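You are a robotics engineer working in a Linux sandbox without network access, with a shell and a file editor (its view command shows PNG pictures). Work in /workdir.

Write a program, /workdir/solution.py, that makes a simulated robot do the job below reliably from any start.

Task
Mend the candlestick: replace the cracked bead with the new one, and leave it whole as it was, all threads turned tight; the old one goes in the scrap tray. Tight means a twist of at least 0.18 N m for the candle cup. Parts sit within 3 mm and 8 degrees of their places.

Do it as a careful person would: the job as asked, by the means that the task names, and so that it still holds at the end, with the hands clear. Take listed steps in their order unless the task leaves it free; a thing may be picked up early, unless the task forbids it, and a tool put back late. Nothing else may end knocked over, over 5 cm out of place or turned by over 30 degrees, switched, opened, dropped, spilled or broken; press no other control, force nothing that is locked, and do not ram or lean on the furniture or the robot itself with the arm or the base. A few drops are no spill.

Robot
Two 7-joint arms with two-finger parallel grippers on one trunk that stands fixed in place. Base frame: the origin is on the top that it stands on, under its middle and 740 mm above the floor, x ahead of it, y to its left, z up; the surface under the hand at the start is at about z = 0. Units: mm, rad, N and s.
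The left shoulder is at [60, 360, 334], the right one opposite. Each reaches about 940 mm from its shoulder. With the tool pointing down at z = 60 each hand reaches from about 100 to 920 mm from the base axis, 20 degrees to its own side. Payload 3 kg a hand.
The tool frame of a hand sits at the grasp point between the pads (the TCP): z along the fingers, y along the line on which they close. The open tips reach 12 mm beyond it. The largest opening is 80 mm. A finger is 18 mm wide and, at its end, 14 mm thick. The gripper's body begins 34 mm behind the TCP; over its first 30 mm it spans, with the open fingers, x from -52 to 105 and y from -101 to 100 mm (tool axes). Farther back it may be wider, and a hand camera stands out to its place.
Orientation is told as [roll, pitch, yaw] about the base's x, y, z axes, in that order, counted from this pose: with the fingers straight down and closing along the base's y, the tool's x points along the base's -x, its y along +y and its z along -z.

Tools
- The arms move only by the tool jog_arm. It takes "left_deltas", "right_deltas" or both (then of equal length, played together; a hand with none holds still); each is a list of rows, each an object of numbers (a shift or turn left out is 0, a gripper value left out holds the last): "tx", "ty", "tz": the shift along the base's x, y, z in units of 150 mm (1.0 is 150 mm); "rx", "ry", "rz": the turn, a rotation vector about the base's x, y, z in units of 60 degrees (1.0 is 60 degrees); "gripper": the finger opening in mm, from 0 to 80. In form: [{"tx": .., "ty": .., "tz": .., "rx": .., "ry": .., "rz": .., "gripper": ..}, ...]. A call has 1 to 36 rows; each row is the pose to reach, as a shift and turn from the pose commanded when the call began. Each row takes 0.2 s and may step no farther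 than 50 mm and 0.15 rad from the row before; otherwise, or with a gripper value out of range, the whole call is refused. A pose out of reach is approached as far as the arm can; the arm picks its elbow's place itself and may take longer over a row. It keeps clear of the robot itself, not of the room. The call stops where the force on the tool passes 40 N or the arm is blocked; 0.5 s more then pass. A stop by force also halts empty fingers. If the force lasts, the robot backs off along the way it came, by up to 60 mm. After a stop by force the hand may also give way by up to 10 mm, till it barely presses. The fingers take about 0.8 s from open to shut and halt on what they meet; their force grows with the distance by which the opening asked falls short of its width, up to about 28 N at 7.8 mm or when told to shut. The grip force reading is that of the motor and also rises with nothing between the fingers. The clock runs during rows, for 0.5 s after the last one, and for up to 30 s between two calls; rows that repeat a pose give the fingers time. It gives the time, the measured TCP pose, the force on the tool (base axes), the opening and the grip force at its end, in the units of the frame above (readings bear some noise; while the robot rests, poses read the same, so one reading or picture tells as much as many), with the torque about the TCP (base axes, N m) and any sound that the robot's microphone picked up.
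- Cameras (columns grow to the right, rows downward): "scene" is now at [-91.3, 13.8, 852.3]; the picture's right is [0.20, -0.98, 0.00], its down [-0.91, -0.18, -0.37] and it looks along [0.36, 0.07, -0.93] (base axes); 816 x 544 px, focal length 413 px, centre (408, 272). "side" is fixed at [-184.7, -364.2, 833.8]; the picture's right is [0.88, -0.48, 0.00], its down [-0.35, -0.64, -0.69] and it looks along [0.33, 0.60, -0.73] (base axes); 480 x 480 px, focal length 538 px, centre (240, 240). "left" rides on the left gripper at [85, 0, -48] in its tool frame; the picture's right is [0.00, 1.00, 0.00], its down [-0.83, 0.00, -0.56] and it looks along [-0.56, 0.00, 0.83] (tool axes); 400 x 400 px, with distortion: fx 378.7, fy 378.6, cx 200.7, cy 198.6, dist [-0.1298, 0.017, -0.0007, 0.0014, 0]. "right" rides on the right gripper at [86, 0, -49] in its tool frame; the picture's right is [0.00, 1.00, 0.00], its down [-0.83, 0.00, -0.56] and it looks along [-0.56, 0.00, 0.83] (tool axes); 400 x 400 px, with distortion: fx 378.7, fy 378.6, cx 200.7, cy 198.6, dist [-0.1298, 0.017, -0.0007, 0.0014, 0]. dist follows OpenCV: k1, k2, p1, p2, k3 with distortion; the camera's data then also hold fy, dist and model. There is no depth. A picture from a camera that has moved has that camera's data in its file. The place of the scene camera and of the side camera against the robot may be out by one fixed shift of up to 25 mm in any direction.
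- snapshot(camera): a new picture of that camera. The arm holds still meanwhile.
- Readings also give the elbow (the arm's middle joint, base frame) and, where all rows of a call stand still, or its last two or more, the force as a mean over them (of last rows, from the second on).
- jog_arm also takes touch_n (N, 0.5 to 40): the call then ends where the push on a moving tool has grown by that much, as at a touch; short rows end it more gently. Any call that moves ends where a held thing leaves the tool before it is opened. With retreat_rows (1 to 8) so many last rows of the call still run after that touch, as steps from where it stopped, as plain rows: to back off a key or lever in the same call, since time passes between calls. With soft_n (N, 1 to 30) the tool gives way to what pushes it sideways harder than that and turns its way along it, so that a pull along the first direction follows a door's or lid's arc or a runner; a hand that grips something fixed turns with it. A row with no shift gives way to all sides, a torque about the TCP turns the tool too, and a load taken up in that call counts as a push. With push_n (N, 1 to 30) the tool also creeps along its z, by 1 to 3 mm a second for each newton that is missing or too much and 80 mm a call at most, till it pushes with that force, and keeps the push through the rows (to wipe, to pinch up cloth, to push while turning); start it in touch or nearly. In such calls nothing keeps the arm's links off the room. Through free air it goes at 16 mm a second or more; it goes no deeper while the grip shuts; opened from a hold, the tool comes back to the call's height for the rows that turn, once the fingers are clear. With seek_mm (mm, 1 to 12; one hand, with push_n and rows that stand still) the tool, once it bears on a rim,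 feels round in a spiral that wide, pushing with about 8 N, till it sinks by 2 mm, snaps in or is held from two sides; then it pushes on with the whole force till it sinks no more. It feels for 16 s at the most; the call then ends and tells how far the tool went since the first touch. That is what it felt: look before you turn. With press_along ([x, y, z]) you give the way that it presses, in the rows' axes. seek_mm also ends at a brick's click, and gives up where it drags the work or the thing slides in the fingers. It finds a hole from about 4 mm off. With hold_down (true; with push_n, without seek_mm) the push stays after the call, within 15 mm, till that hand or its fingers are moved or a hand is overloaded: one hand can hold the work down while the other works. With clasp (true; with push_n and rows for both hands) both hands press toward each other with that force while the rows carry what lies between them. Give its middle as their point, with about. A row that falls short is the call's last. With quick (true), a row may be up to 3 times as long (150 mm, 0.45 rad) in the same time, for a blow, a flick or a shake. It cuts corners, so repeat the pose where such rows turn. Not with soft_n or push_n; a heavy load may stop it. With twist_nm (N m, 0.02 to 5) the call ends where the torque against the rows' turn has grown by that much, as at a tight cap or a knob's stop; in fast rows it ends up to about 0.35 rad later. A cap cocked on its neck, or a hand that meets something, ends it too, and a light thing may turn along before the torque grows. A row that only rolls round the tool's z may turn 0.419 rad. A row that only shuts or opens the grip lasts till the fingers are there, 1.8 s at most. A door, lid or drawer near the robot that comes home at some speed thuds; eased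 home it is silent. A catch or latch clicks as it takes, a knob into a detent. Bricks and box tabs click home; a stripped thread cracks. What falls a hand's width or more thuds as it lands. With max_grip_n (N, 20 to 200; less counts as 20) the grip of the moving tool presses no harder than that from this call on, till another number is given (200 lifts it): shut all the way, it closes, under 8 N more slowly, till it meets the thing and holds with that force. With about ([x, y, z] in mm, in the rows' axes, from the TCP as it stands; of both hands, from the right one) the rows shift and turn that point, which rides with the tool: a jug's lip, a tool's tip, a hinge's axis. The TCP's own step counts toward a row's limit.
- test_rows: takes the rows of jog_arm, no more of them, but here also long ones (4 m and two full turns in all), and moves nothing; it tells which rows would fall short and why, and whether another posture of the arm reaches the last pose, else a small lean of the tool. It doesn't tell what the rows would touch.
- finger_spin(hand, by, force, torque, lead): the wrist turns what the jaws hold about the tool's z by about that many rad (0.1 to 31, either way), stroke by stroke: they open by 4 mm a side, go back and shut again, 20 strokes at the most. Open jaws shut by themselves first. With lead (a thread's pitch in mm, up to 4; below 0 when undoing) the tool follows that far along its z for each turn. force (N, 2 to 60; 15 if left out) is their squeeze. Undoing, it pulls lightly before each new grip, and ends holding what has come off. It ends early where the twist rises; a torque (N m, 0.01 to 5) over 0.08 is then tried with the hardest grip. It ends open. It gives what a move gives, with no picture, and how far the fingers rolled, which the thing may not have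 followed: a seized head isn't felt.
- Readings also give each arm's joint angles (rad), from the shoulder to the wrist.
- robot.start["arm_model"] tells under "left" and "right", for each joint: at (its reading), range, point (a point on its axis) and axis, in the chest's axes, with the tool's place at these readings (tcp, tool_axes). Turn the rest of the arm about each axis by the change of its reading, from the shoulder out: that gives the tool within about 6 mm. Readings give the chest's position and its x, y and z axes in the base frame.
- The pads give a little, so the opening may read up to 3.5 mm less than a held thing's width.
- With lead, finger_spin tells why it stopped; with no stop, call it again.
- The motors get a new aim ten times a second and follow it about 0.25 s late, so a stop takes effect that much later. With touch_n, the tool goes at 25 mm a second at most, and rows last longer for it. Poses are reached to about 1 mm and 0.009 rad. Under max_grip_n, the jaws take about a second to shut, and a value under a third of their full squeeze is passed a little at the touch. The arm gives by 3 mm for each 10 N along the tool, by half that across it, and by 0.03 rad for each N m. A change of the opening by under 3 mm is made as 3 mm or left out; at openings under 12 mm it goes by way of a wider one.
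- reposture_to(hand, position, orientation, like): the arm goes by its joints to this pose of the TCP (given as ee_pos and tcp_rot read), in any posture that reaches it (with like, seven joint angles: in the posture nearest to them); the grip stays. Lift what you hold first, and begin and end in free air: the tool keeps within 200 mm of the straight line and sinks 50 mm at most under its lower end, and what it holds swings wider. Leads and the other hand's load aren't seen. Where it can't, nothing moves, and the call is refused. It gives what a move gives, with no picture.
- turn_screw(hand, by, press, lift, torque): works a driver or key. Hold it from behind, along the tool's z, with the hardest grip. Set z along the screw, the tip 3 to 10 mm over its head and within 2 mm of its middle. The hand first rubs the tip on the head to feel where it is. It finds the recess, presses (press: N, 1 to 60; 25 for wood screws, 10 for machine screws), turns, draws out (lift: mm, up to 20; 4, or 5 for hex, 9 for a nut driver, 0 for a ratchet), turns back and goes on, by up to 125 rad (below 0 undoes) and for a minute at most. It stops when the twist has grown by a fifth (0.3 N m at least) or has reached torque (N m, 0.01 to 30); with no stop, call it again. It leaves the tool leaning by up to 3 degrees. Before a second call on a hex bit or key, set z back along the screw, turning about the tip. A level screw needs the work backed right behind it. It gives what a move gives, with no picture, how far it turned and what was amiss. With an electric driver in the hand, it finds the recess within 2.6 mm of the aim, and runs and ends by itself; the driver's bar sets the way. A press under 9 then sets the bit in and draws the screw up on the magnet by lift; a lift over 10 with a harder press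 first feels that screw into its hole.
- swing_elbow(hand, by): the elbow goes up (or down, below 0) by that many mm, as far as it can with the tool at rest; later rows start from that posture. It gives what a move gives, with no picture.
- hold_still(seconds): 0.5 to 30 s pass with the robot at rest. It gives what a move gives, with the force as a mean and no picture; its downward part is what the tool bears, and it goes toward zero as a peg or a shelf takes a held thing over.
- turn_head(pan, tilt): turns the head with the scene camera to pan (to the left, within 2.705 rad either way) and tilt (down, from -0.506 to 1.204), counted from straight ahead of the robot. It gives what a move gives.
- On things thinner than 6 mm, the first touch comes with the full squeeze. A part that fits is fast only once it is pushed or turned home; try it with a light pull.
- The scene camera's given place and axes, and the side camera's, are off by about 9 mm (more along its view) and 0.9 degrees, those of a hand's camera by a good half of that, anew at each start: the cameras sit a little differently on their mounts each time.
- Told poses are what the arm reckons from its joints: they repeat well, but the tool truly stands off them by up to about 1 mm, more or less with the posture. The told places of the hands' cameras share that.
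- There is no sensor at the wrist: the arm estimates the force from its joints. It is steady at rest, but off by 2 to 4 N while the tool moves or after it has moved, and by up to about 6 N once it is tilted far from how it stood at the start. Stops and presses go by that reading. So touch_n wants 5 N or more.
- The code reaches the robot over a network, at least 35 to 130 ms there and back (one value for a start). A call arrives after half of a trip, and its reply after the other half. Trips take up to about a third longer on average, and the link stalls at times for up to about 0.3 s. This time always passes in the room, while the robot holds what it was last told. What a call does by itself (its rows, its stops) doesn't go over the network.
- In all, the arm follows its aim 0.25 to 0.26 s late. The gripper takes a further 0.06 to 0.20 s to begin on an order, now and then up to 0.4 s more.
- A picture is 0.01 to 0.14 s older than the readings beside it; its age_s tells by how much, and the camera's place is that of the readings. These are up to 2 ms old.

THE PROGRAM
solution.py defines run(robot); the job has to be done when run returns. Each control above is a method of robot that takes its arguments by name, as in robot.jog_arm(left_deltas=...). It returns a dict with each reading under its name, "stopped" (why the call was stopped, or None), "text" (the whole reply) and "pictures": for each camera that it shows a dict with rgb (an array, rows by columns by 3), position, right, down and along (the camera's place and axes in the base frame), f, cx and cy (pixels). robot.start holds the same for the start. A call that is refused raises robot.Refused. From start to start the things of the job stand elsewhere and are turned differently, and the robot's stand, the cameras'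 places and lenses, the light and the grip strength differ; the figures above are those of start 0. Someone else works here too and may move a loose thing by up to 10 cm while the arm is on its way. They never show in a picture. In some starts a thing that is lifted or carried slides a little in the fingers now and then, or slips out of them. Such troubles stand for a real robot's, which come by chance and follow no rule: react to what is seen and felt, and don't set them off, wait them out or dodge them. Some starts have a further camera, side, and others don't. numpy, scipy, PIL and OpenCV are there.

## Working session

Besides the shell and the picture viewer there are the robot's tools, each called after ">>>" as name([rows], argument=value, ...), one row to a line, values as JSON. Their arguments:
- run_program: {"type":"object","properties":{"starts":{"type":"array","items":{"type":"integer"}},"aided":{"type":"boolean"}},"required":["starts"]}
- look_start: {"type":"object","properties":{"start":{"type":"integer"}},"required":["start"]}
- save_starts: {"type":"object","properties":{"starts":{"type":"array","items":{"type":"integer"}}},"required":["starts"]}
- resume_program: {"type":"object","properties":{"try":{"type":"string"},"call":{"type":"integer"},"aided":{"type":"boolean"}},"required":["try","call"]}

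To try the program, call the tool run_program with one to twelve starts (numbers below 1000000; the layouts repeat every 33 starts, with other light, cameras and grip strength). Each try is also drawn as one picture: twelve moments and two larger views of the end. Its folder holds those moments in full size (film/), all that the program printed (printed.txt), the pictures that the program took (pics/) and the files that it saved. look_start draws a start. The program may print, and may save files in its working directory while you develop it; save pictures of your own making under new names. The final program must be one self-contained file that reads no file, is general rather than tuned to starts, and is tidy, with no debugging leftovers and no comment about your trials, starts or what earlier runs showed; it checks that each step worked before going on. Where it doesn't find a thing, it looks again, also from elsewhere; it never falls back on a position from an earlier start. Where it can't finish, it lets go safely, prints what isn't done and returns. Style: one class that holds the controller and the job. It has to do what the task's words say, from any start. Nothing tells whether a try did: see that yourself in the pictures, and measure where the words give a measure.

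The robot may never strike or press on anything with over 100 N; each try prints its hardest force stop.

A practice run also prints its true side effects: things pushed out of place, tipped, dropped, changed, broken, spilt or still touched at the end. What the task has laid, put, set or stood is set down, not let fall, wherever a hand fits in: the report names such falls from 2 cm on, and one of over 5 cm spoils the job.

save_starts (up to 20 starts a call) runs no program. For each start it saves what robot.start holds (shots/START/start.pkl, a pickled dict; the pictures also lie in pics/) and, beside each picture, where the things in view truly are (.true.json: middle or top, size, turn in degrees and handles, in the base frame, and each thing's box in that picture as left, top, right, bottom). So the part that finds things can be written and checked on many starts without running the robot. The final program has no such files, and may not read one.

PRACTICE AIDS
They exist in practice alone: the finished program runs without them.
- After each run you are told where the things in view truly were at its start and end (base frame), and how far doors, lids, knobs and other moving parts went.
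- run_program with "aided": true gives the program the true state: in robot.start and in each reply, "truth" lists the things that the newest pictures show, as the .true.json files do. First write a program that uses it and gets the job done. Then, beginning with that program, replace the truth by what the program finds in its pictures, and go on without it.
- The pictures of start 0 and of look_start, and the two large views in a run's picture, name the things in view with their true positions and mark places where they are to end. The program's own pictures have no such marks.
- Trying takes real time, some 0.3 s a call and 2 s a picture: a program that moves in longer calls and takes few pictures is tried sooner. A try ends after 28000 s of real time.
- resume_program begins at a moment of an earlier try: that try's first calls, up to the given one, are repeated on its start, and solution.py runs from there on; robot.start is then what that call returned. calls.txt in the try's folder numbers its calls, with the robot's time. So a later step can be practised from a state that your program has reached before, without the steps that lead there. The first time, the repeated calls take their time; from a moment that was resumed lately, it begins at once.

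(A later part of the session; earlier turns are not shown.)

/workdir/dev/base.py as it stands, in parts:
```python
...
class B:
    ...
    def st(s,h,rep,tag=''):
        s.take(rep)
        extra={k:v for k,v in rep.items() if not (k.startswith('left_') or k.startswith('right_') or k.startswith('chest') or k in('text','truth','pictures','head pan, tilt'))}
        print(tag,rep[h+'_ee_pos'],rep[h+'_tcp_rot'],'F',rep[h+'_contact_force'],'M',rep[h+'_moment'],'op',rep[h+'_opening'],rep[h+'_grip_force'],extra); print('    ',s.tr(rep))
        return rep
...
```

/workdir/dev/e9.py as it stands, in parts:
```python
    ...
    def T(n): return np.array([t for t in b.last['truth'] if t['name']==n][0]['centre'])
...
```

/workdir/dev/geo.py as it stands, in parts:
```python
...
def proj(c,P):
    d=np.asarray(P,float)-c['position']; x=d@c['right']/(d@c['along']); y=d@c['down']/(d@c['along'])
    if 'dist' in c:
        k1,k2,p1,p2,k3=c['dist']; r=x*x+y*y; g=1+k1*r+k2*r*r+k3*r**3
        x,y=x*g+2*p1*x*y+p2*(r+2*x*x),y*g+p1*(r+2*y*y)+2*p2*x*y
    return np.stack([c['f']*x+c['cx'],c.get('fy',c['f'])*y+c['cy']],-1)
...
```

```bash
cd /workdir; ls; ls dev runs; cat dev/base.py; cat dev/kin.py; cat dev/geo.py; cat summ.py
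```

```text
dev
mont.py
pics
runs
shots
solution.py
start0
summ.py
view
dev:
base.py
e1.py
e2.py
e3.py
e4.py
e5.py
e6.py
e7.py
e8.py
e9.py
geo.py
kin.py
mont.py

runs:
003_start0
004_start0
005_start0
006_start0
007_start0
008_start0
009_start0
010_start0
011_start15
012_start0
import math, pickle
import numpy as np, cv2
from scipy.spatial.transform import Rotation as Rot
DOWN=np.diag([-1.,1.,-1.])
def pose_R(rpy): return Rot.from_euler('xyz',rpy).as_matrix()@DOWN
def yawR(yaw,lean=0.):
    return Rot.from_euler('z',yaw).as_matrix()@Rot.from_euler('y',lean).as_matrix()@DOWN
class B:
    def __init__(s,robot):
        s.r=robot; s.last=robot.start; s.log=[]
        s.truth={t['name']:t for t in s.things(robot.start)}
    def things(s,rep):
        t=rep.get('truth') or []
        return t
    def take(s,rep,show=False):
        if 'left_ee_pos' in rep: s.last=rep
        if show: print(rep['text'])
        return rep
    def pose(s,h): return np.array(s.last[h+'_ee_pos'],float),pose_R(s.last[h+'_tcp_rot'])
    def rows(s,h,p,R,step=40,rs=0.14,n=None,grip=None):
        p0,R0=s.pose(h); d=np.asarray(p,float)-p0; rv=Rot.from_matrix(R@R0.T).as_rotvec()
        n=n or max(1,int(math.ceil(max(np.linalg.norm(d)/step,np.linalg.norm(rv)/rs))))
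        out=[]
        for i in range(1,n+1):
            a=d*i/n/150; b=rv*i/n/(math.pi/3)
            r=dict(tx=a[0],ty=a[1],tz=a[2],rx=b[0],ry=b[1],rz=b[2])
            if grip is not None: r['gripper']=grip
            out.append({k:float(v) for k,v in r.items()})
        return out
    def move(s,h,p,R=None,step=40,grip=None,show=False,**kw):
        if R is None: R=s.pose(h)[1]
        rep=s.take(s.r.jog_arm(**{h+'_deltas':s.rows(h,p,R,step,grip=grip)},**kw),show)
        q,Q=s.pose(h)
        print(h,'move',np.round(p,1),'err',np.round(q-p,1),round(float(Rot.from_matrix(Q@R.T).magnitude()),3),'F',rep[h+'_contact_force'],'M',rep[h+'_moment'],'op',rep[h+'_opening'],rep[h+'_grip_force'],rep['stopped'],rep[h+'_joint angles'])
        return rep
    def snap(s,c,name):
        rep=s.r.snapshot(camera=c); p=rep['pictures'][c]
        cv2.imwrite(name+'.png',p['rgb'][:,:,::-1])
        return rep
    def tr(s,rep=None,names=('candlestick foot','candle cup')):
        rep=rep or s.last
        return ' | '.join(f"{t['name']} {t.get('centre')} y{t['yaw']} t{t.get('tilt')}" for t in rep.get('truth',[]) if t['name'] in names)
    def st(s,h,rep,tag=''):
        s.take(rep)
        extra={k:v for k,v in rep.items() if not (k.startswith('left_') or k.startswith('right_') or k.startswith('chest') or k in('text','truth','pictures','head pan, tilt'))}
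        print(tag,rep[h+'_ee_pos'],rep[h+'_tcp_rot'],'F',rep[h+'_contact_force'],'M',rep[h+'_moment'],'op',rep[h+'_opening'],rep[h+'_grip_force'],extra); print('    ',s.tr(rep))
        return rep
    def jog(s,h,rows,tag='',**kw):
        return s.st(h,s.r.jog_arm(**{h+'_deltas':rows},**kw),tag)
    def extra(s,rep):
        return {l:1 for l in rep['text'].split('\n') if not (l.startswith(('left_','right_','chest','head pan','clock','stops so far')) or 'joints allow' in l)}
    def line(s,h,rep,tag,n=0):
        s.take(rep); t={x['name']:x for x in rep['truth']}
        f,c=t['candlestick foot'],t['candle cup']
        ms=[rep[h+'_moment'][2]]; ex=s.extra(rep)
        for i in range(n):
            r=s.r.hold_still(seconds=0.5); ms.append(r[h+'_moment'][2]); ex.update(s.extra(r))
        print(tag,rep['clock'],rep[h+'_ee_pos'],round(math.degrees(rep[h+'_tcp_rot'][2]),1),'F',rep[h+'_contact_force'],'Mz',round(np.mean(ms),2),round(np.std(ms),2),rep[h+'_opening'],'foot',[int(v) for v in f['centre'][:2]],int(f['yaw']),'cup',int(c['centre'][2]),int(c['yaw']),c['tilt'],'rel',int((c['yaw']-f['yaw']+180)%360-180),ex or '')
        return rep
    def fine(s,h,p,R=None,n=3,tol=0.35):
        if R is None: R=s.pose(h)[1]
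        for i in range(n):
            q,Q=s.pose(h)
            if np.linalg.norm(q-p)<tol and Rot.from_matrix(Q@R.T).magnitude()<0.004: break
            s.move(h,p,R)
    def roll(s,by,step=0.4):
        n=int(math.ceil(abs(by)/step)); return [dict(rz=by*i/n/(math.pi/3)) for i in range(1,n+1)]
import math, numpy as np
from scipy.spatial.transform import Rotation
DOWN=np.diag([-1.,1.,-1.])
LIM=np.array([[-2.86234, 2.86234], [-1.72788, 1.72788], [-2.86234, 2.86234], [0.10472, 3.03687], [-2.86234, 2.86234], [-0.57596, 3.12414], [-3.64774, 2.07694]])
SH=np.array([60.,-360,334])
OFF=np.array([[0,0,0],[0,0,0],[0,0,0],[82.5,0,316],[-82.5,0,384],[0,0,0],[-88,0,207.]])
def turn(axis,a):
    a=np.asarray(a,float); c,s=np.cos(a),np.sin(a); R=np.zeros(a.shape+(3,3)); i,j=(axis+1)%3,(axis+2)%3
    R[...,axis,axis]=1; R[...,i,i]=c; R[...,j,j]=c; R[...,j,i]=s; R[...,i,j]=-s; return R
def chain(q):
    q=np.asarray(q,float); R=np.broadcast_to(np.eye(3),q.shape[:-1]+(3,3)); p=np.broadcast_to(SH,q.shape[:-1]+(3,)); Ps=[];Rs=[]
    for k in range(7):
        p=p+R@OFF[k]; R=R@turn(1 if k%2 else 2,q[...,k]); Ps.append(p); Rs.append(R)
    return np.stack(Ps,-2),np.stack(Rs,-3)
def follow(q,p,R,iters=3,w=np.ones(7)):
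    q=np.array(q,float)
    for _ in range(iters):
        P,F=chain(q); ax=np.stack([F[...,k,:,1 if k%2 else 2] for k in range(7)],-2)
        J=np.concatenate([np.cross(ax,P[...,6:,:]-P)/300,ax],-1)*w[:,None]
        D=R@np.swapaxes(F[...,6,:,:],-1,-2)
        e=np.concatenate([(p-P[...,6,:])/300,0.5*np.stack([D[...,2,1]-D[...,1,2],D[...,0,2]-D[...,2,0],D[...,1,0]-D[...,0,1]],-1)],-1)
        q=q+w*(J@np.linalg.solve(np.swapaxes(J,-1,-2)@J+1e-5*np.eye(6),e[...,None]))[...,0]
    return q
def yawR(yaw,lean=0.): return turn(2,yaw)@turn(1,lean)@DOWN
import json,numpy as np,cv2
def cam(f):
    c=json.load(open(f)); 
    for k in('position','right','down','along'): c[k]=np.array(c[k])
    return c
def proj(c,P):
    d=np.asarray(P,float)-c['position']; x=d@c['right']/(d@c['along']); y=d@c['down']/(d@c['along'])
    if 'dist' in c:
        k1,k2,p1,p2,k3=c['dist']; r=x*x+y*y; g=1+k1*r+k2*r*r+k3*r**3
        x,y=x*g+2*p1*x*y+p2*(r+2*x*x),y*g+p1*(r+2*y*y)+2*p2*x*y
    return np.stack([c['f']*x+c['cx'],c.get('fy',c['f'])*y+c['cy']],-1)
def ortho(png,o,ax,ay,xr,yr,s=4,grid=20):
    c=cam(png[:-4]+'.json'); im=cv2.imread(png)
    X,Y=np.meshgrid(np.arange(xr[0],xr[1],1/s),np.arange(yr[1],yr[0],-1/s))
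    uv=proj(c,np.array(o)+X[...,None]*np.array(ax)+Y[...,None]*np.array(ay)).astype(np.float32)
    out=cv2.remap(im,uv[...,0],uv[...,1],cv2.INTER_CUBIC)
    out=(255*(out/255.)**0.7).astype(np.uint8)
    for x in range(int(np.ceil(xr[0]/grid))*grid,int(xr[1]),grid):
        u=int((x-xr[0])*s); out[::3,u]=(0,255,0); cv2.putText(out,str(x),(u+2,12),0,.4,(0,255,255))
    for y in range(int(np.ceil(yr[0]/grid))*grid,int(yr[1]),grid):
        v=min(int((yr[1]-y)*s),out.shape[0]-1); out[v,::3]=(0,255,0); cv2.putText(out,str(y),(2,v-2),0,.4,(0,255,255))
    return out
import json,pickle,glob
for s in range(40):
    st=pickle.load(open(f'shots/{s}/start.pkl','rb'))
    th={}
    for f in glob.glob(f'shots/{s}/pics/*.true.json'):
        for t in json.load(open(f))['things']: th[t['name']]=t
    print('---',s,list(st['pictures']),'L',st['left_ee_pos'],'R',st['right_ee_pos'],st['head pan, tilt'], st['arm_model']['left']['point'][0],st['arm_model']['right']['point'][0],st['chest position'])
    o=[]
    for n,t in sorted(th.items(), key=lambda kv:(kv[1].get('centre') or kv[1].get('top'))[2]):
        c=t.get('centre') or t.get('top')
        o.append(f"{n}:{[int(v) for v in c]}{[int(v) for v in t['size']]}y{int(t['yaw'])}")
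    print('   ','; '.join(o).replace(', ',','))
```

View /workdir/start0/pics/000_scene.png

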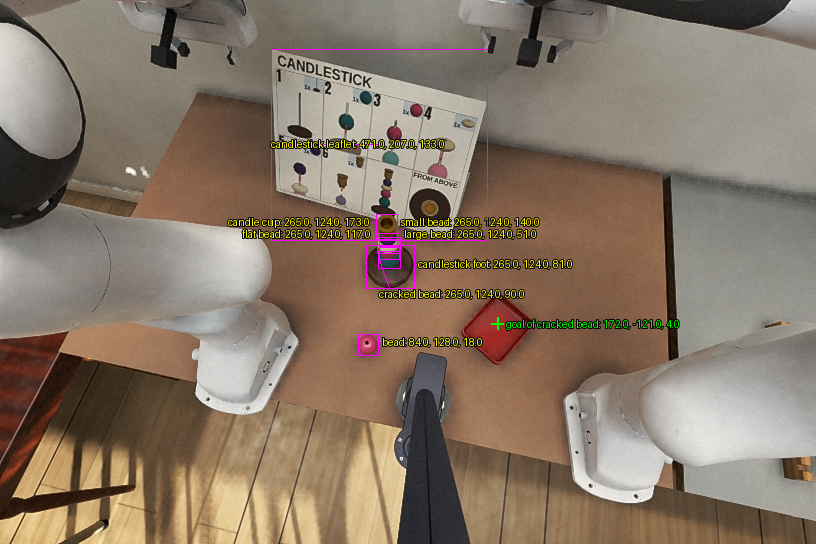

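```bash
cd /workdir; cat > dev/lay.py <<'E'
import json,pickle,glob,numpy as np
def layout(s):
    th={}
    for f in glob.glob(f'/workdir/shots/{s}/pics/*.true.json'):
        for t in json.load(open(f))['things']: th[t['name']]=t
    return th
if __name__=='__main__':
    for s in range(33):
        th=layout(s); st=pickle.load(open(f'/workdir/shots/{s}/start.pkl','rb'))
        g=lambda n: (tuple(int(v) for v in (th[n].get('centre') or th[n].get('top'))[:2]),int(th[n]['yaw'])) if n in th else None
        print(s,'C',g('candle cup') and g('candle cup')[0],'B',g('bead') and g('bead')[0],'T',g('scrap tray'),'L',g('candlestick leaflet'),[n for n in th if n not in('candle cup','bead','scrap tray','candlestick leaflet','small bead','flat bead','large bead','cracked bead','candlestick foot')],'side' in st['pictures'],np.round(st['head pan, tilt'],2))
E
python3 dev/lay.py; cat shots/0/pics/*scene*.true.json | head -c 2500
```

```text
0 C (265, 124) B (84, 128) T ((172, -121), 148) L ((471, 207), -96) [] True [0.2 1.2]
1 C (189, 42) B (247, -98) T ((43, -156), -82) L ((428, 24), -79) [] True [-0.44  1.19]
2 C (53, -144) B (268, -89) T ((230, -318), -62) L ((427, -97), -92) [] True [-0.45  1.24]
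3 C (264, -37) B (222, -159) T ((61, -137), -71) L ((482, 93), -81) [] True [-0.31  1.23]
4 C (184, 111) B (155, -8) T ((154, -183), 67) L ((403, 108), -102) [] True [-0.12  1.23]
5 C (277, -24) B (185, 107) T ((102, -164), 177) L ((497, 57), -88) [] True [-0.44  1.22]
6 C (177, 141) B (18, 92) T ((139, -86), -5) L ((404, 216), -99) [] True [0.09 1.24]
7 C (215, 126) B (90, -3) T ((40, -154), -58) L ((440, 206), -87) [] True [-0.12  1.2 ]
8 C (164, 241) B (91, 43) T ((179, -139), 116) L ((475, 83), -78) [] True [0.39 1.05]
9 C (100, 134) B (124, 26) T ((58, -150), -111) L ((437, 128), -102) [] True [-0.05  1.25]
10 C (156, 127) B (108, -20) T ((144, -161), -58) L ((374, 209), -94) [] True [-0.3   1.25]
11 C (237, -67) B (45, -158) T ((211, -224), -9) L ((505, -84), -89) [] True [-0.18  1.23]
12 C (169, 142) B (153, 13) T ((71, -157), -74) L ((439, 68), -84) [] True [0.23 1.12]
13 C (130, 146) B (181, 3) T ((67, -167), -99) L ((432, -40), -70) [] True [-0.06  1.06]
14 C (238, -16) B (111, 109) T ((74, -141), 104) L ((474, -90), -83) [] True [-0.37  1.06]
15 C (240, -79) B (109, 39) T ((85, 163), 119) L None [] True [0.22 1.15]
16 C (50, 183) B (222, 125) T ((145, -6), -19) L ((413, 91), -100) [] True [0.55 1.25]
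17 C (100, 157) B (129, -31) T ((137, -166), -128) L ((436, 148), -84) [] True [0.24 1.2 ]
18 C (91, 205) B (175, 48) T ((155, -139), -163) L ((413, 108), -100) [] True [-0.    1.25]
19 C (138, 25) B (39, -87) T ((70, 202), -169) L None [] True [0.3 1.2]
20 C (122, 3) B (34, 154) T ((45, -161), 102) L ((391, 97), -103) [] True [-0.34  1.25]
21 C (127, 133) B (195, 21) T ((144, -157), -61) L ((401, 0), -92) [] True [0.27 1.14]
22 C (204, 142) B (231, -48) T ((225, -161), -111) L ((482, 95), -80) [] True [0.23 1.05]
23 C (194, 147) B (166, -47) T ((101, -177), -121) L ((426, 146), -98) [] True [-0.04  1.12]
24 C (109, 109) B (239, 66) T ((152, -147), -82) L ((404, 1), -88) [] True [0.14 1.12]
25 C (226, 109) B (89, -62) T ((199, -67), 105) L ((462, 164), -84) [] True [-0.1   1.23]
26 C (266, 6) B (133, -25) T ((74, -167), -69) L ((481, 13), -87) [] True [-0.22  1.19]
27 C (18, -173) B (108, -75) T ((157, 52), 109) L None [] True [-0.26  1.03]
28 C (257, 18) B (67, -121) T ((226, -152), -178) L ((464, 16), -84) [] True [-0.03  1.21]
29 C (127, 44) B (160, -84) T ((80, -191), -98) L ((447, 148), -83) [] True [-0.69  1.2 ]
30 C (195, 108) B (11, -120) T ((197, -53), 2) L ((403, -97), -86) [] True [0.12 1.17]
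31 C (79, 165) B (210, 39) T ((176, -115), 58) L ((437, 3), -85) [] True [0.04 1.15]
32 C (164, 113) B (212, -8) T ((46, -164), -79) L ((458, 183), -105) [] True [0.12 1.23]
{"time_s": 0.0, "things": [{"name": "candlestick foot", "centre": [265.0, 124.0, 81.0], "size": [103.0, 103.0, 162.0], "yaw": -122.0, "tilt": 0, "foot_top_z": [0.0, 162.0], "box": [366, 245, 414, 288]}, {"name": "large bead", "centre": [265.0, 124.0, 51.0], "size": [46.0, 46.0, 42.0], "yaw": -122.0, "tilt": 0, "foot_top_z": [30.0, 72.0], "box": [378, 251, 400, 268]}, {"name": "bead", "centre": [84.0, 128.0, 18.0], "size": [40.0, 40.0, 36.0], "yaw": 9.0, "tilt": 0, "foot_top_z": [0.0, 36.0], "box": [358, 334, 378, 355]}, {"name": "flat bead", "centre": [265.0, 124.0, 117.0], "size": [44.0, 44.0, 19.0], "yaw": -122.0, "tilt": 0, "foot_top_z": [108.0, 127.0], "box": [377, 237, 400, 253]}, {"name": "small bead", "centre": [265.0, 124.0, 140.0], "size": [34.0, 34.0, 26.0], "yaw": -122.0, "tilt": 0, "foot_top_z": [127.0, 153.0], "box": [379, 233, 397, 246]}, {"name": "candle cup", "centre": [265.0, 124.0, 173.0], "size": [36.0, 36.0, 40.0], "yaw": -122.0, "tilt": 0, "foot_top_z": [153.0, 193.0], "box": [376, 214, 397, 239]}, {"name": "cracked bead", "centre": [265.0, 124.0, 90.0], "size": [40.0, 40.0, 36.0], "yaw": -122.0, "tilt": 0, "foot_top_z": [72.0, 108.0], "box": [379, 247, 399, 259]}, {"name": "scrap tray", "top": [172.0, -121.0, 4.0], "size": [114.0, 94.0], "yaw": 148.0}, {"name": "candlestick leaflet", "centre": [471.0, 207.0, 133.0], "size": [420.0, 193.0, 265.0], "yaw": -96.0, "tilt": 0, "foot_top_z": [0.0, 265.0], "box": [271, 49, 487, 240]}]}
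```

```bash
cd /workdir; cat > dev/kin2.py <<'E'
import math, numpy as np
DOWN=np.diag([-1.,1.,-1.])
LIMITS=np.array([[-2.862,2.862],[-1.728,1.728],[-2.862,2.862],[0.105,3.037],[-2.862,2.862],[-0.576,3.124],[-3.648,2.077]])
SHOULDER={'left':np.array([60.,360,334]),'right':np.array([60.,-360,334])}
SENSE={'left':np.array([-1.,1,-1,1,-1,1,-1]),'right':np.ones(7)}
LINKS=np.array([[0,0,0],[0,0,0],[0,0,0],[82.5,0,316],[-82.5,0,384],[0,0,0],[-88,0,207.]])
def turn(axis,a):
    a=np.asarray(a,float); c,s=np.cos(a),np.sin(a); R=np.zeros(a.shape+(3,3)); i,j=(axis+1)%3,(axis+2)%3
    R[...,axis,axis]=1; R[...,i,i]=c; R[...,j,j]=c; R[...,j,i]=s; R[...,i,j]=-s; return R
def chain(hand,q):
    q=np.asarray(q,float)*SENSE[hand]; R=np.broadcast_to(np.eye(3),q.shape[:-1]+(3,3)); p=np.broadcast_to(SHOULDER[hand],q.shape[:-1]+(3,)); Ps=[];Rs=[]
    for k in range(7):
        p=p+R@LINKS[k]; R=R@turn(1 if k%2 else 2,q[...,k]); Ps.append(p); Rs.append(R)
    return np.stack(Ps,-2),np.stack(Rs,-3)
def postures(hand,p,R,n=90):
    q7=np.linspace(*LIMITS[6],n)*SENSE[hand][6]
    R6=R@turn(2,-q7); d=p-R6@LINKS[6]-SHOULDER[hand]
    a,b=np.linalg.norm(LINKS[3:5],axis=1); out=[]
    with np.errstate(invalid='ignore'):
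        q4=0.467+np.arccos(((d*d).sum(1)-a*a-b*b)/(2*a*b))
        d4=turn(1,-q4)@LINKS[3]+LINKS[4]; d6=np.einsum('nij,ni->nj',R6,d)
        first=np.arcsin(-d6[:,1]/d4[:,0])
        for q5 in (first,np.pi-first):
            q6=np.arctan2(d4[:,0]*np.cos(q5),d4[:,2])-np.arctan2(d6[:,0],d6[:,2])
            R3=R6@turn(1,-q6)@turn(2,-q5)@turn(1,-q4)
            for s in (1,-1):
                out.append(np.stack([np.arctan2(s*R3[:,1,2],s*R3[:,0,2]),s*np.arccos(R3[:,2,2]),np.arctan2(s*R3[:,2,1],-s*R3[:,2,0]),q4,q5,q6,q7],1))
    q=np.concatenate(out)*SENSE[hand]; mid=LIMITS.mean(1)
    q=(q-mid+np.pi)%(2*np.pi)-np.pi+mid
    return q[((q>=LIMITS[:,0])&(q<=LIMITS[:,1])).all(1)]
def follow(hand,q,p,R,iters=2):
    q=np.array(q,float)
    for _ in range(iters):
        P,F=chain(hand,q); ax=np.stack([F[...,k,:,1 if k%2 else 2] for k in range(7)],-2)*SENSE[hand][:,None]
        J=np.concatenate([np.cross(ax,P[...,6:,:]-P)/300,ax],-1)
        D=R@np.swapaxes(F[...,6,:,:],-1,-2)
        e=np.concatenate([(p-P[...,6,:])/300,0.5*np.stack([D[...,2,1]-D[...,1,2],D[...,0,2]-D[...,2,0],D[...,1,0]-D[...,0,1]],-1)],-1)
        q=q+(J@np.linalg.solve(np.swapaxes(J,-1,-2)@J+1e-5*np.eye(6),e[...,None]))[...,0]
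    return q
def yawR(yaw,lean=0.): return turn(2,yaw)@turn(1,lean)@DOWN
E
cat > dev/t1.py <<'E'
import sys; sys.path.insert(0,'dev')
from kin2 import *
for h,q in (('left',[-0.291,-0.377,0.002,2.513,0.0,1.005,-0.291]),('right',[0.564,-0.086,0.086,2.004,0.007,1.225,0.644])):
    P,F=chain(h,q); print(P[6].round(1),P[3].round(1),F[6].round(3).tolist())
R=yawR(1.0+np.pi,0.7); p=np.array([265,124,90.])
for h in ('left','right'):
    Q=postures(h,p,R); P,F=chain(h,Q); print(h,len(Q),abs(P[:,6]-p).max() if len(Q) else 0,abs(F[:,6]-R).max() if len(Q) else 0)
    print(Q[::4].round(2))
E
python3 dev/t1.py; python3 -c "
import pickle
st=pickle.load(open('/workdir/shots/0/start.pkl','rb'));print(st['arm_model']); print(st.keys())"
```

```text
[459.7 478.9 315.2] [ 22.1 348.5 658.2] [[-1.0, 0.002, 0.0], [0.002, 1.0, 0.001], [-0.0, 0.001, -1.0]]
[482.6 -36.9 395.5] [ 102.5 -324.7  655.9] [[-1.0, -0.003, -0.001], [-0.003, 1.0, -0.002], [0.001, -0.002, -1.0]]
left 54 0.0013857793526739215 1.1102230246251565e-15
[[ 2.85  1.24 -1.28  2.71  0.91  0.99 -1.59]
 [ 2.74  0.91 -1.29  2.75  0.55  0.77 -1.33]
 [ 2.66  0.68 -1.31  2.77  0.2   0.68 -1.07]
 [ 2.57  0.48 -1.31  2.77 -0.15  0.68 -0.82]
 [ 2.35  0.26 -1.18  2.75 -0.51  0.75 -0.56]
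 [ 0.45  0.13  0.64  2.71 -0.86  0.95 -0.3 ]
 [-0.36  0.75  1.39  2.66 -1.27  1.49 -0.05]
 [-0.26 -1.37  1.86  2.69  1.01  1.09 -1.65]
 [-0.37 -0.98  1.86  2.74  0.64  0.81 -1.4 ]
 [-0.46 -0.73  1.84  2.77  0.29  0.7  -1.14]
 [-0.55 -0.53  1.83  2.78 -0.06  0.67 -0.88]
 [-0.71 -0.32  1.9   2.76 -0.42  0.73 -0.62]
 [-2.69 -0.13 -2.5   2.71 -0.86  0.95 -0.3 ]
 [-0.48  1.72  1.49  2.64 -1.7   2.37  0.02]]
right 83 0.0007301546640121614 9.992007221626409e-16
[[-0.45  1.7   1.3   2.52 -2.52  1.23 -1.91]
 [-0.33  1.32  1.28  2.48 -2.4   1.   -1.65]
 [-0.18  0.96  1.19  2.43 -2.35  0.76 -1.4 ]
 [ 0.03  0.68  1.01  2.38 -2.36  0.55 -1.14]
 [ 0.34  0.49  0.74  2.34 -2.43  0.39 -0.88]
 [ 0.71  0.4   0.39  2.29 -2.54  0.28 -0.62]
 [ 1.08  0.38  0.05  2.26 -2.68  0.21 -0.37]
 [ 1.38  0.39 -0.22  2.23 -2.84  0.17 -0.11]
 [ 2.14  0.6  -0.81  2.25  2.74  0.2   0.98]
 [ 2.28  0.7  -0.92  2.28  2.59  0.25  1.24]
 [ 2.43  0.83 -1.03  2.32  2.46  0.34  1.5 ]
 [ 2.57  1.03 -1.14  2.36  2.38  0.48  1.76]
 [ 2.71  1.29 -1.22  2.41  2.34  0.67  2.01]
 [ 2.75 -1.51 -1.84  2.5  -2.45  1.12 -1.78]
 [-2.8  -0.49 -2.41  2.34 -2.43  0.39 -0.88]
 [-2.43 -0.4  -2.76  2.29 -2.54  0.28 -0.62]
 [-1.04 -0.59  2.35  2.24  2.78  0.18  0.92]
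 [-0.89 -0.67  2.25  2.27  2.62  0.24  1.18]
 [-0.75 -0.79  2.14  2.31  2.49  0.32  1.43]
 [-0.61 -0.97  2.03  2.35  2.39  0.44  1.69]
 [-0.47 -1.22  1.94  2.4   2.35  0.62  1.95]]
{'left': {'at': [-0.29199, -0.37629, 0.00122, 2.51275, 0.0007, 1.00618, -0.29147], 'range': [[-2.86234, 2.86234], [-1.72788, 1.72788], [-2.86234, 2.86234], [0.10472, 3.03687], [-2.86234, 2.86234], [-0.57596, 3.12414], [-3.64774, 2.07694]], 'point': [[60.0, 360.0, 0.0], [60.0, 360.0, 0.0], [-51.2, 326.6, 293.9], [22.3, 348.6, 324.2], [375.2, 454.2, 188.1], [375.2, 454.2, 188.1], [459.4, 479.5, 81.0]], 'axis': [[0.0, 0.0, -1.0], [-0.2878, 0.9577, 0.0], [0.352, 0.1058, -0.93], [-0.2867, 0.958, 0.0005], [-0.8088, -0.2423, 0.5359], [-0.287, 0.9579, -0.0001], [0.0008, 0.0004, 1.0]], 'slides': [False, False, False, False, False, False, False], 'tcp': [459.3, 479.4, -19.0], 'tool_axes': [[-1.0, 0.0003, 0.0008], [0.0003, 1.0, -0.0004], [-0.0008, -0.0004, -1.0]]}, 'right': {'at': [0.56304, -0.08639, 0.08465, 2.00277, 0.00768, 1.22452, 0.64438], 'range': [[-2.86234, 2.86234], [-1.72788, 1.72788], [-2.86234, 2.86234], [0.10472, 3.03687], [-2.86234, 2.86234], [-0.57596, 3.12414], [-3.64774, 2.07694]], 'point': [[60.0, -360.0, 0.0], [60.0, -360.0, 0.0], [37.0, -374.5, 314.9], [102.5, -324.9, 321.9], [413.2, -90.5, 269.4], [413.2, -90.5, 269.4], [483.5, -37.6, 162.4]], 'axis': [[0.0, 0.0, 1.0], [-0.5338, 0.8456, 0.0], [-0.0729, -0.046, 0.9963], [-0.6031, 0.7976, -0.0073], [0.7519, 0.5654, -0.3391], [-0.601, 0.7992, -0.0001], [0.0003, 0.0001, -1.0]], 'slides': [False, False, False, False, False, False, False], 'tcp': [483.6, -37.6, 62.4], 'tool_axes': [[-1.0, -0.0005, -0.0003], [-0.0005, 1.0, 0.0001], [0.0003, 0.0001, -1.0]]}}
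dict_keys(['stopped', 'text', 'clock', 'left_ee_pos', 'left_tcp_rot', 'left_contact_force', 'left_moment', 'left_opening', 'left_grip_force', 'left_joint angles', 'left_elbow', 'right_ee_pos', 'right_tcp_rot', 'right_contact_force', 'right_moment', 'right_opening', 'right_grip_force', 'right_joint angles', 'right_elbow', 'chest position', 'chest axes', 'head pan, tilt', 'pictures', 'arm_model'])
```

```bash
cd /workdir; cat > dev/sph.py <<'E'
import sys; sys.path.insert(0,'/workdir/dev')
from kin2 import *
ARM=np.array([
 (0,0,-75,0,58),(0,0,-30,-40,60),(0,0,0,-130,60),
 (1,0,75,0,58),(1,0,30,50,60),(1,0,0,130,58),(1,0,0,200,58),
 (2,0,0,250,55),(2,45,30,290,55),(2,82,55,316,56),
 (3,0,-55,0,56),(3,-45,-30,35,55),(3,-82,0,75,57),
 (4,0,0,-240,57),(4,0,35,-185,50),(4,0,75,-135,38),(4,0,85,-90,38),(4,0,88,-50,40),(4,0,82,0,50),(4,0,30,0,50),
 (5,0,0,0,48),(5,-45,0,0,48),(5,-88,0,-32,50),(5,-88,0,20,46),
 (6,0,0,-137,46)],float)
def balls(hand,q,T=ARM):
    P,F=chain(hand,q); k=T[:,0].astype(int)
    return P[...,k,:]+np.einsum('...nij,nj->...ni',F[...,k,:,:],T[:,1:4]),T[:,4]
if __name__=='__main__':
    import pickle,cv2,geo
    ims=[]
    for s,cam in ((0,'scene'),(0,'side'),(2,'side'),(16,'scene')):
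        st=pickle.load(open(f'/workdir/shots/{s}/start.pkl','rb')); c=st['pictures'][cam]; c={k:(np.array(v) if k in('position','right','down','along') else v) for k,v in c.items()}
        im=cv2.resize(np.ascontiguousarray(c['rgb'][:,:,::-1]),None,fx=1.5,fy=1.5)
        for h in('left','right'):
            C,r=balls(h,st[h+'_joint angles'])
            for p,rr in zip(C,r):
                d=p-c['position']; 
                if d@c['along']<80: continue
                u=np.cross(d,[0.1,0.2,1]);u/=np.linalg.norm(u);v=np.cross(d,u);v/=np.linalg.norm(v);a=np.linspace(0,6.3,40)[:,None]
                uv=geo.proj(c,p+rr*(np.cos(a)*u+np.sin(a)*v))*1.5
                cv2.polylines(im,[uv.astype(np.int32)],False,(0,255,0),1)
        cv2.imwrite(f'/workdir/view/o_{s}_{cam}.png',im); ims.append(im)
    top=np.hstack([ims[0],cv2.copyMakeBorder(ims[1],0,96,0,0,0)]); bot=np.hstack([ims[3],cv2.copyMakeBorder(ims[2],0,96,0,0,0)])
    cv2.imwrite('/workdir/view/o.png',np.vstack([top,bot]))
E
python3 dev/sph.py
```

```text
(no output)
```

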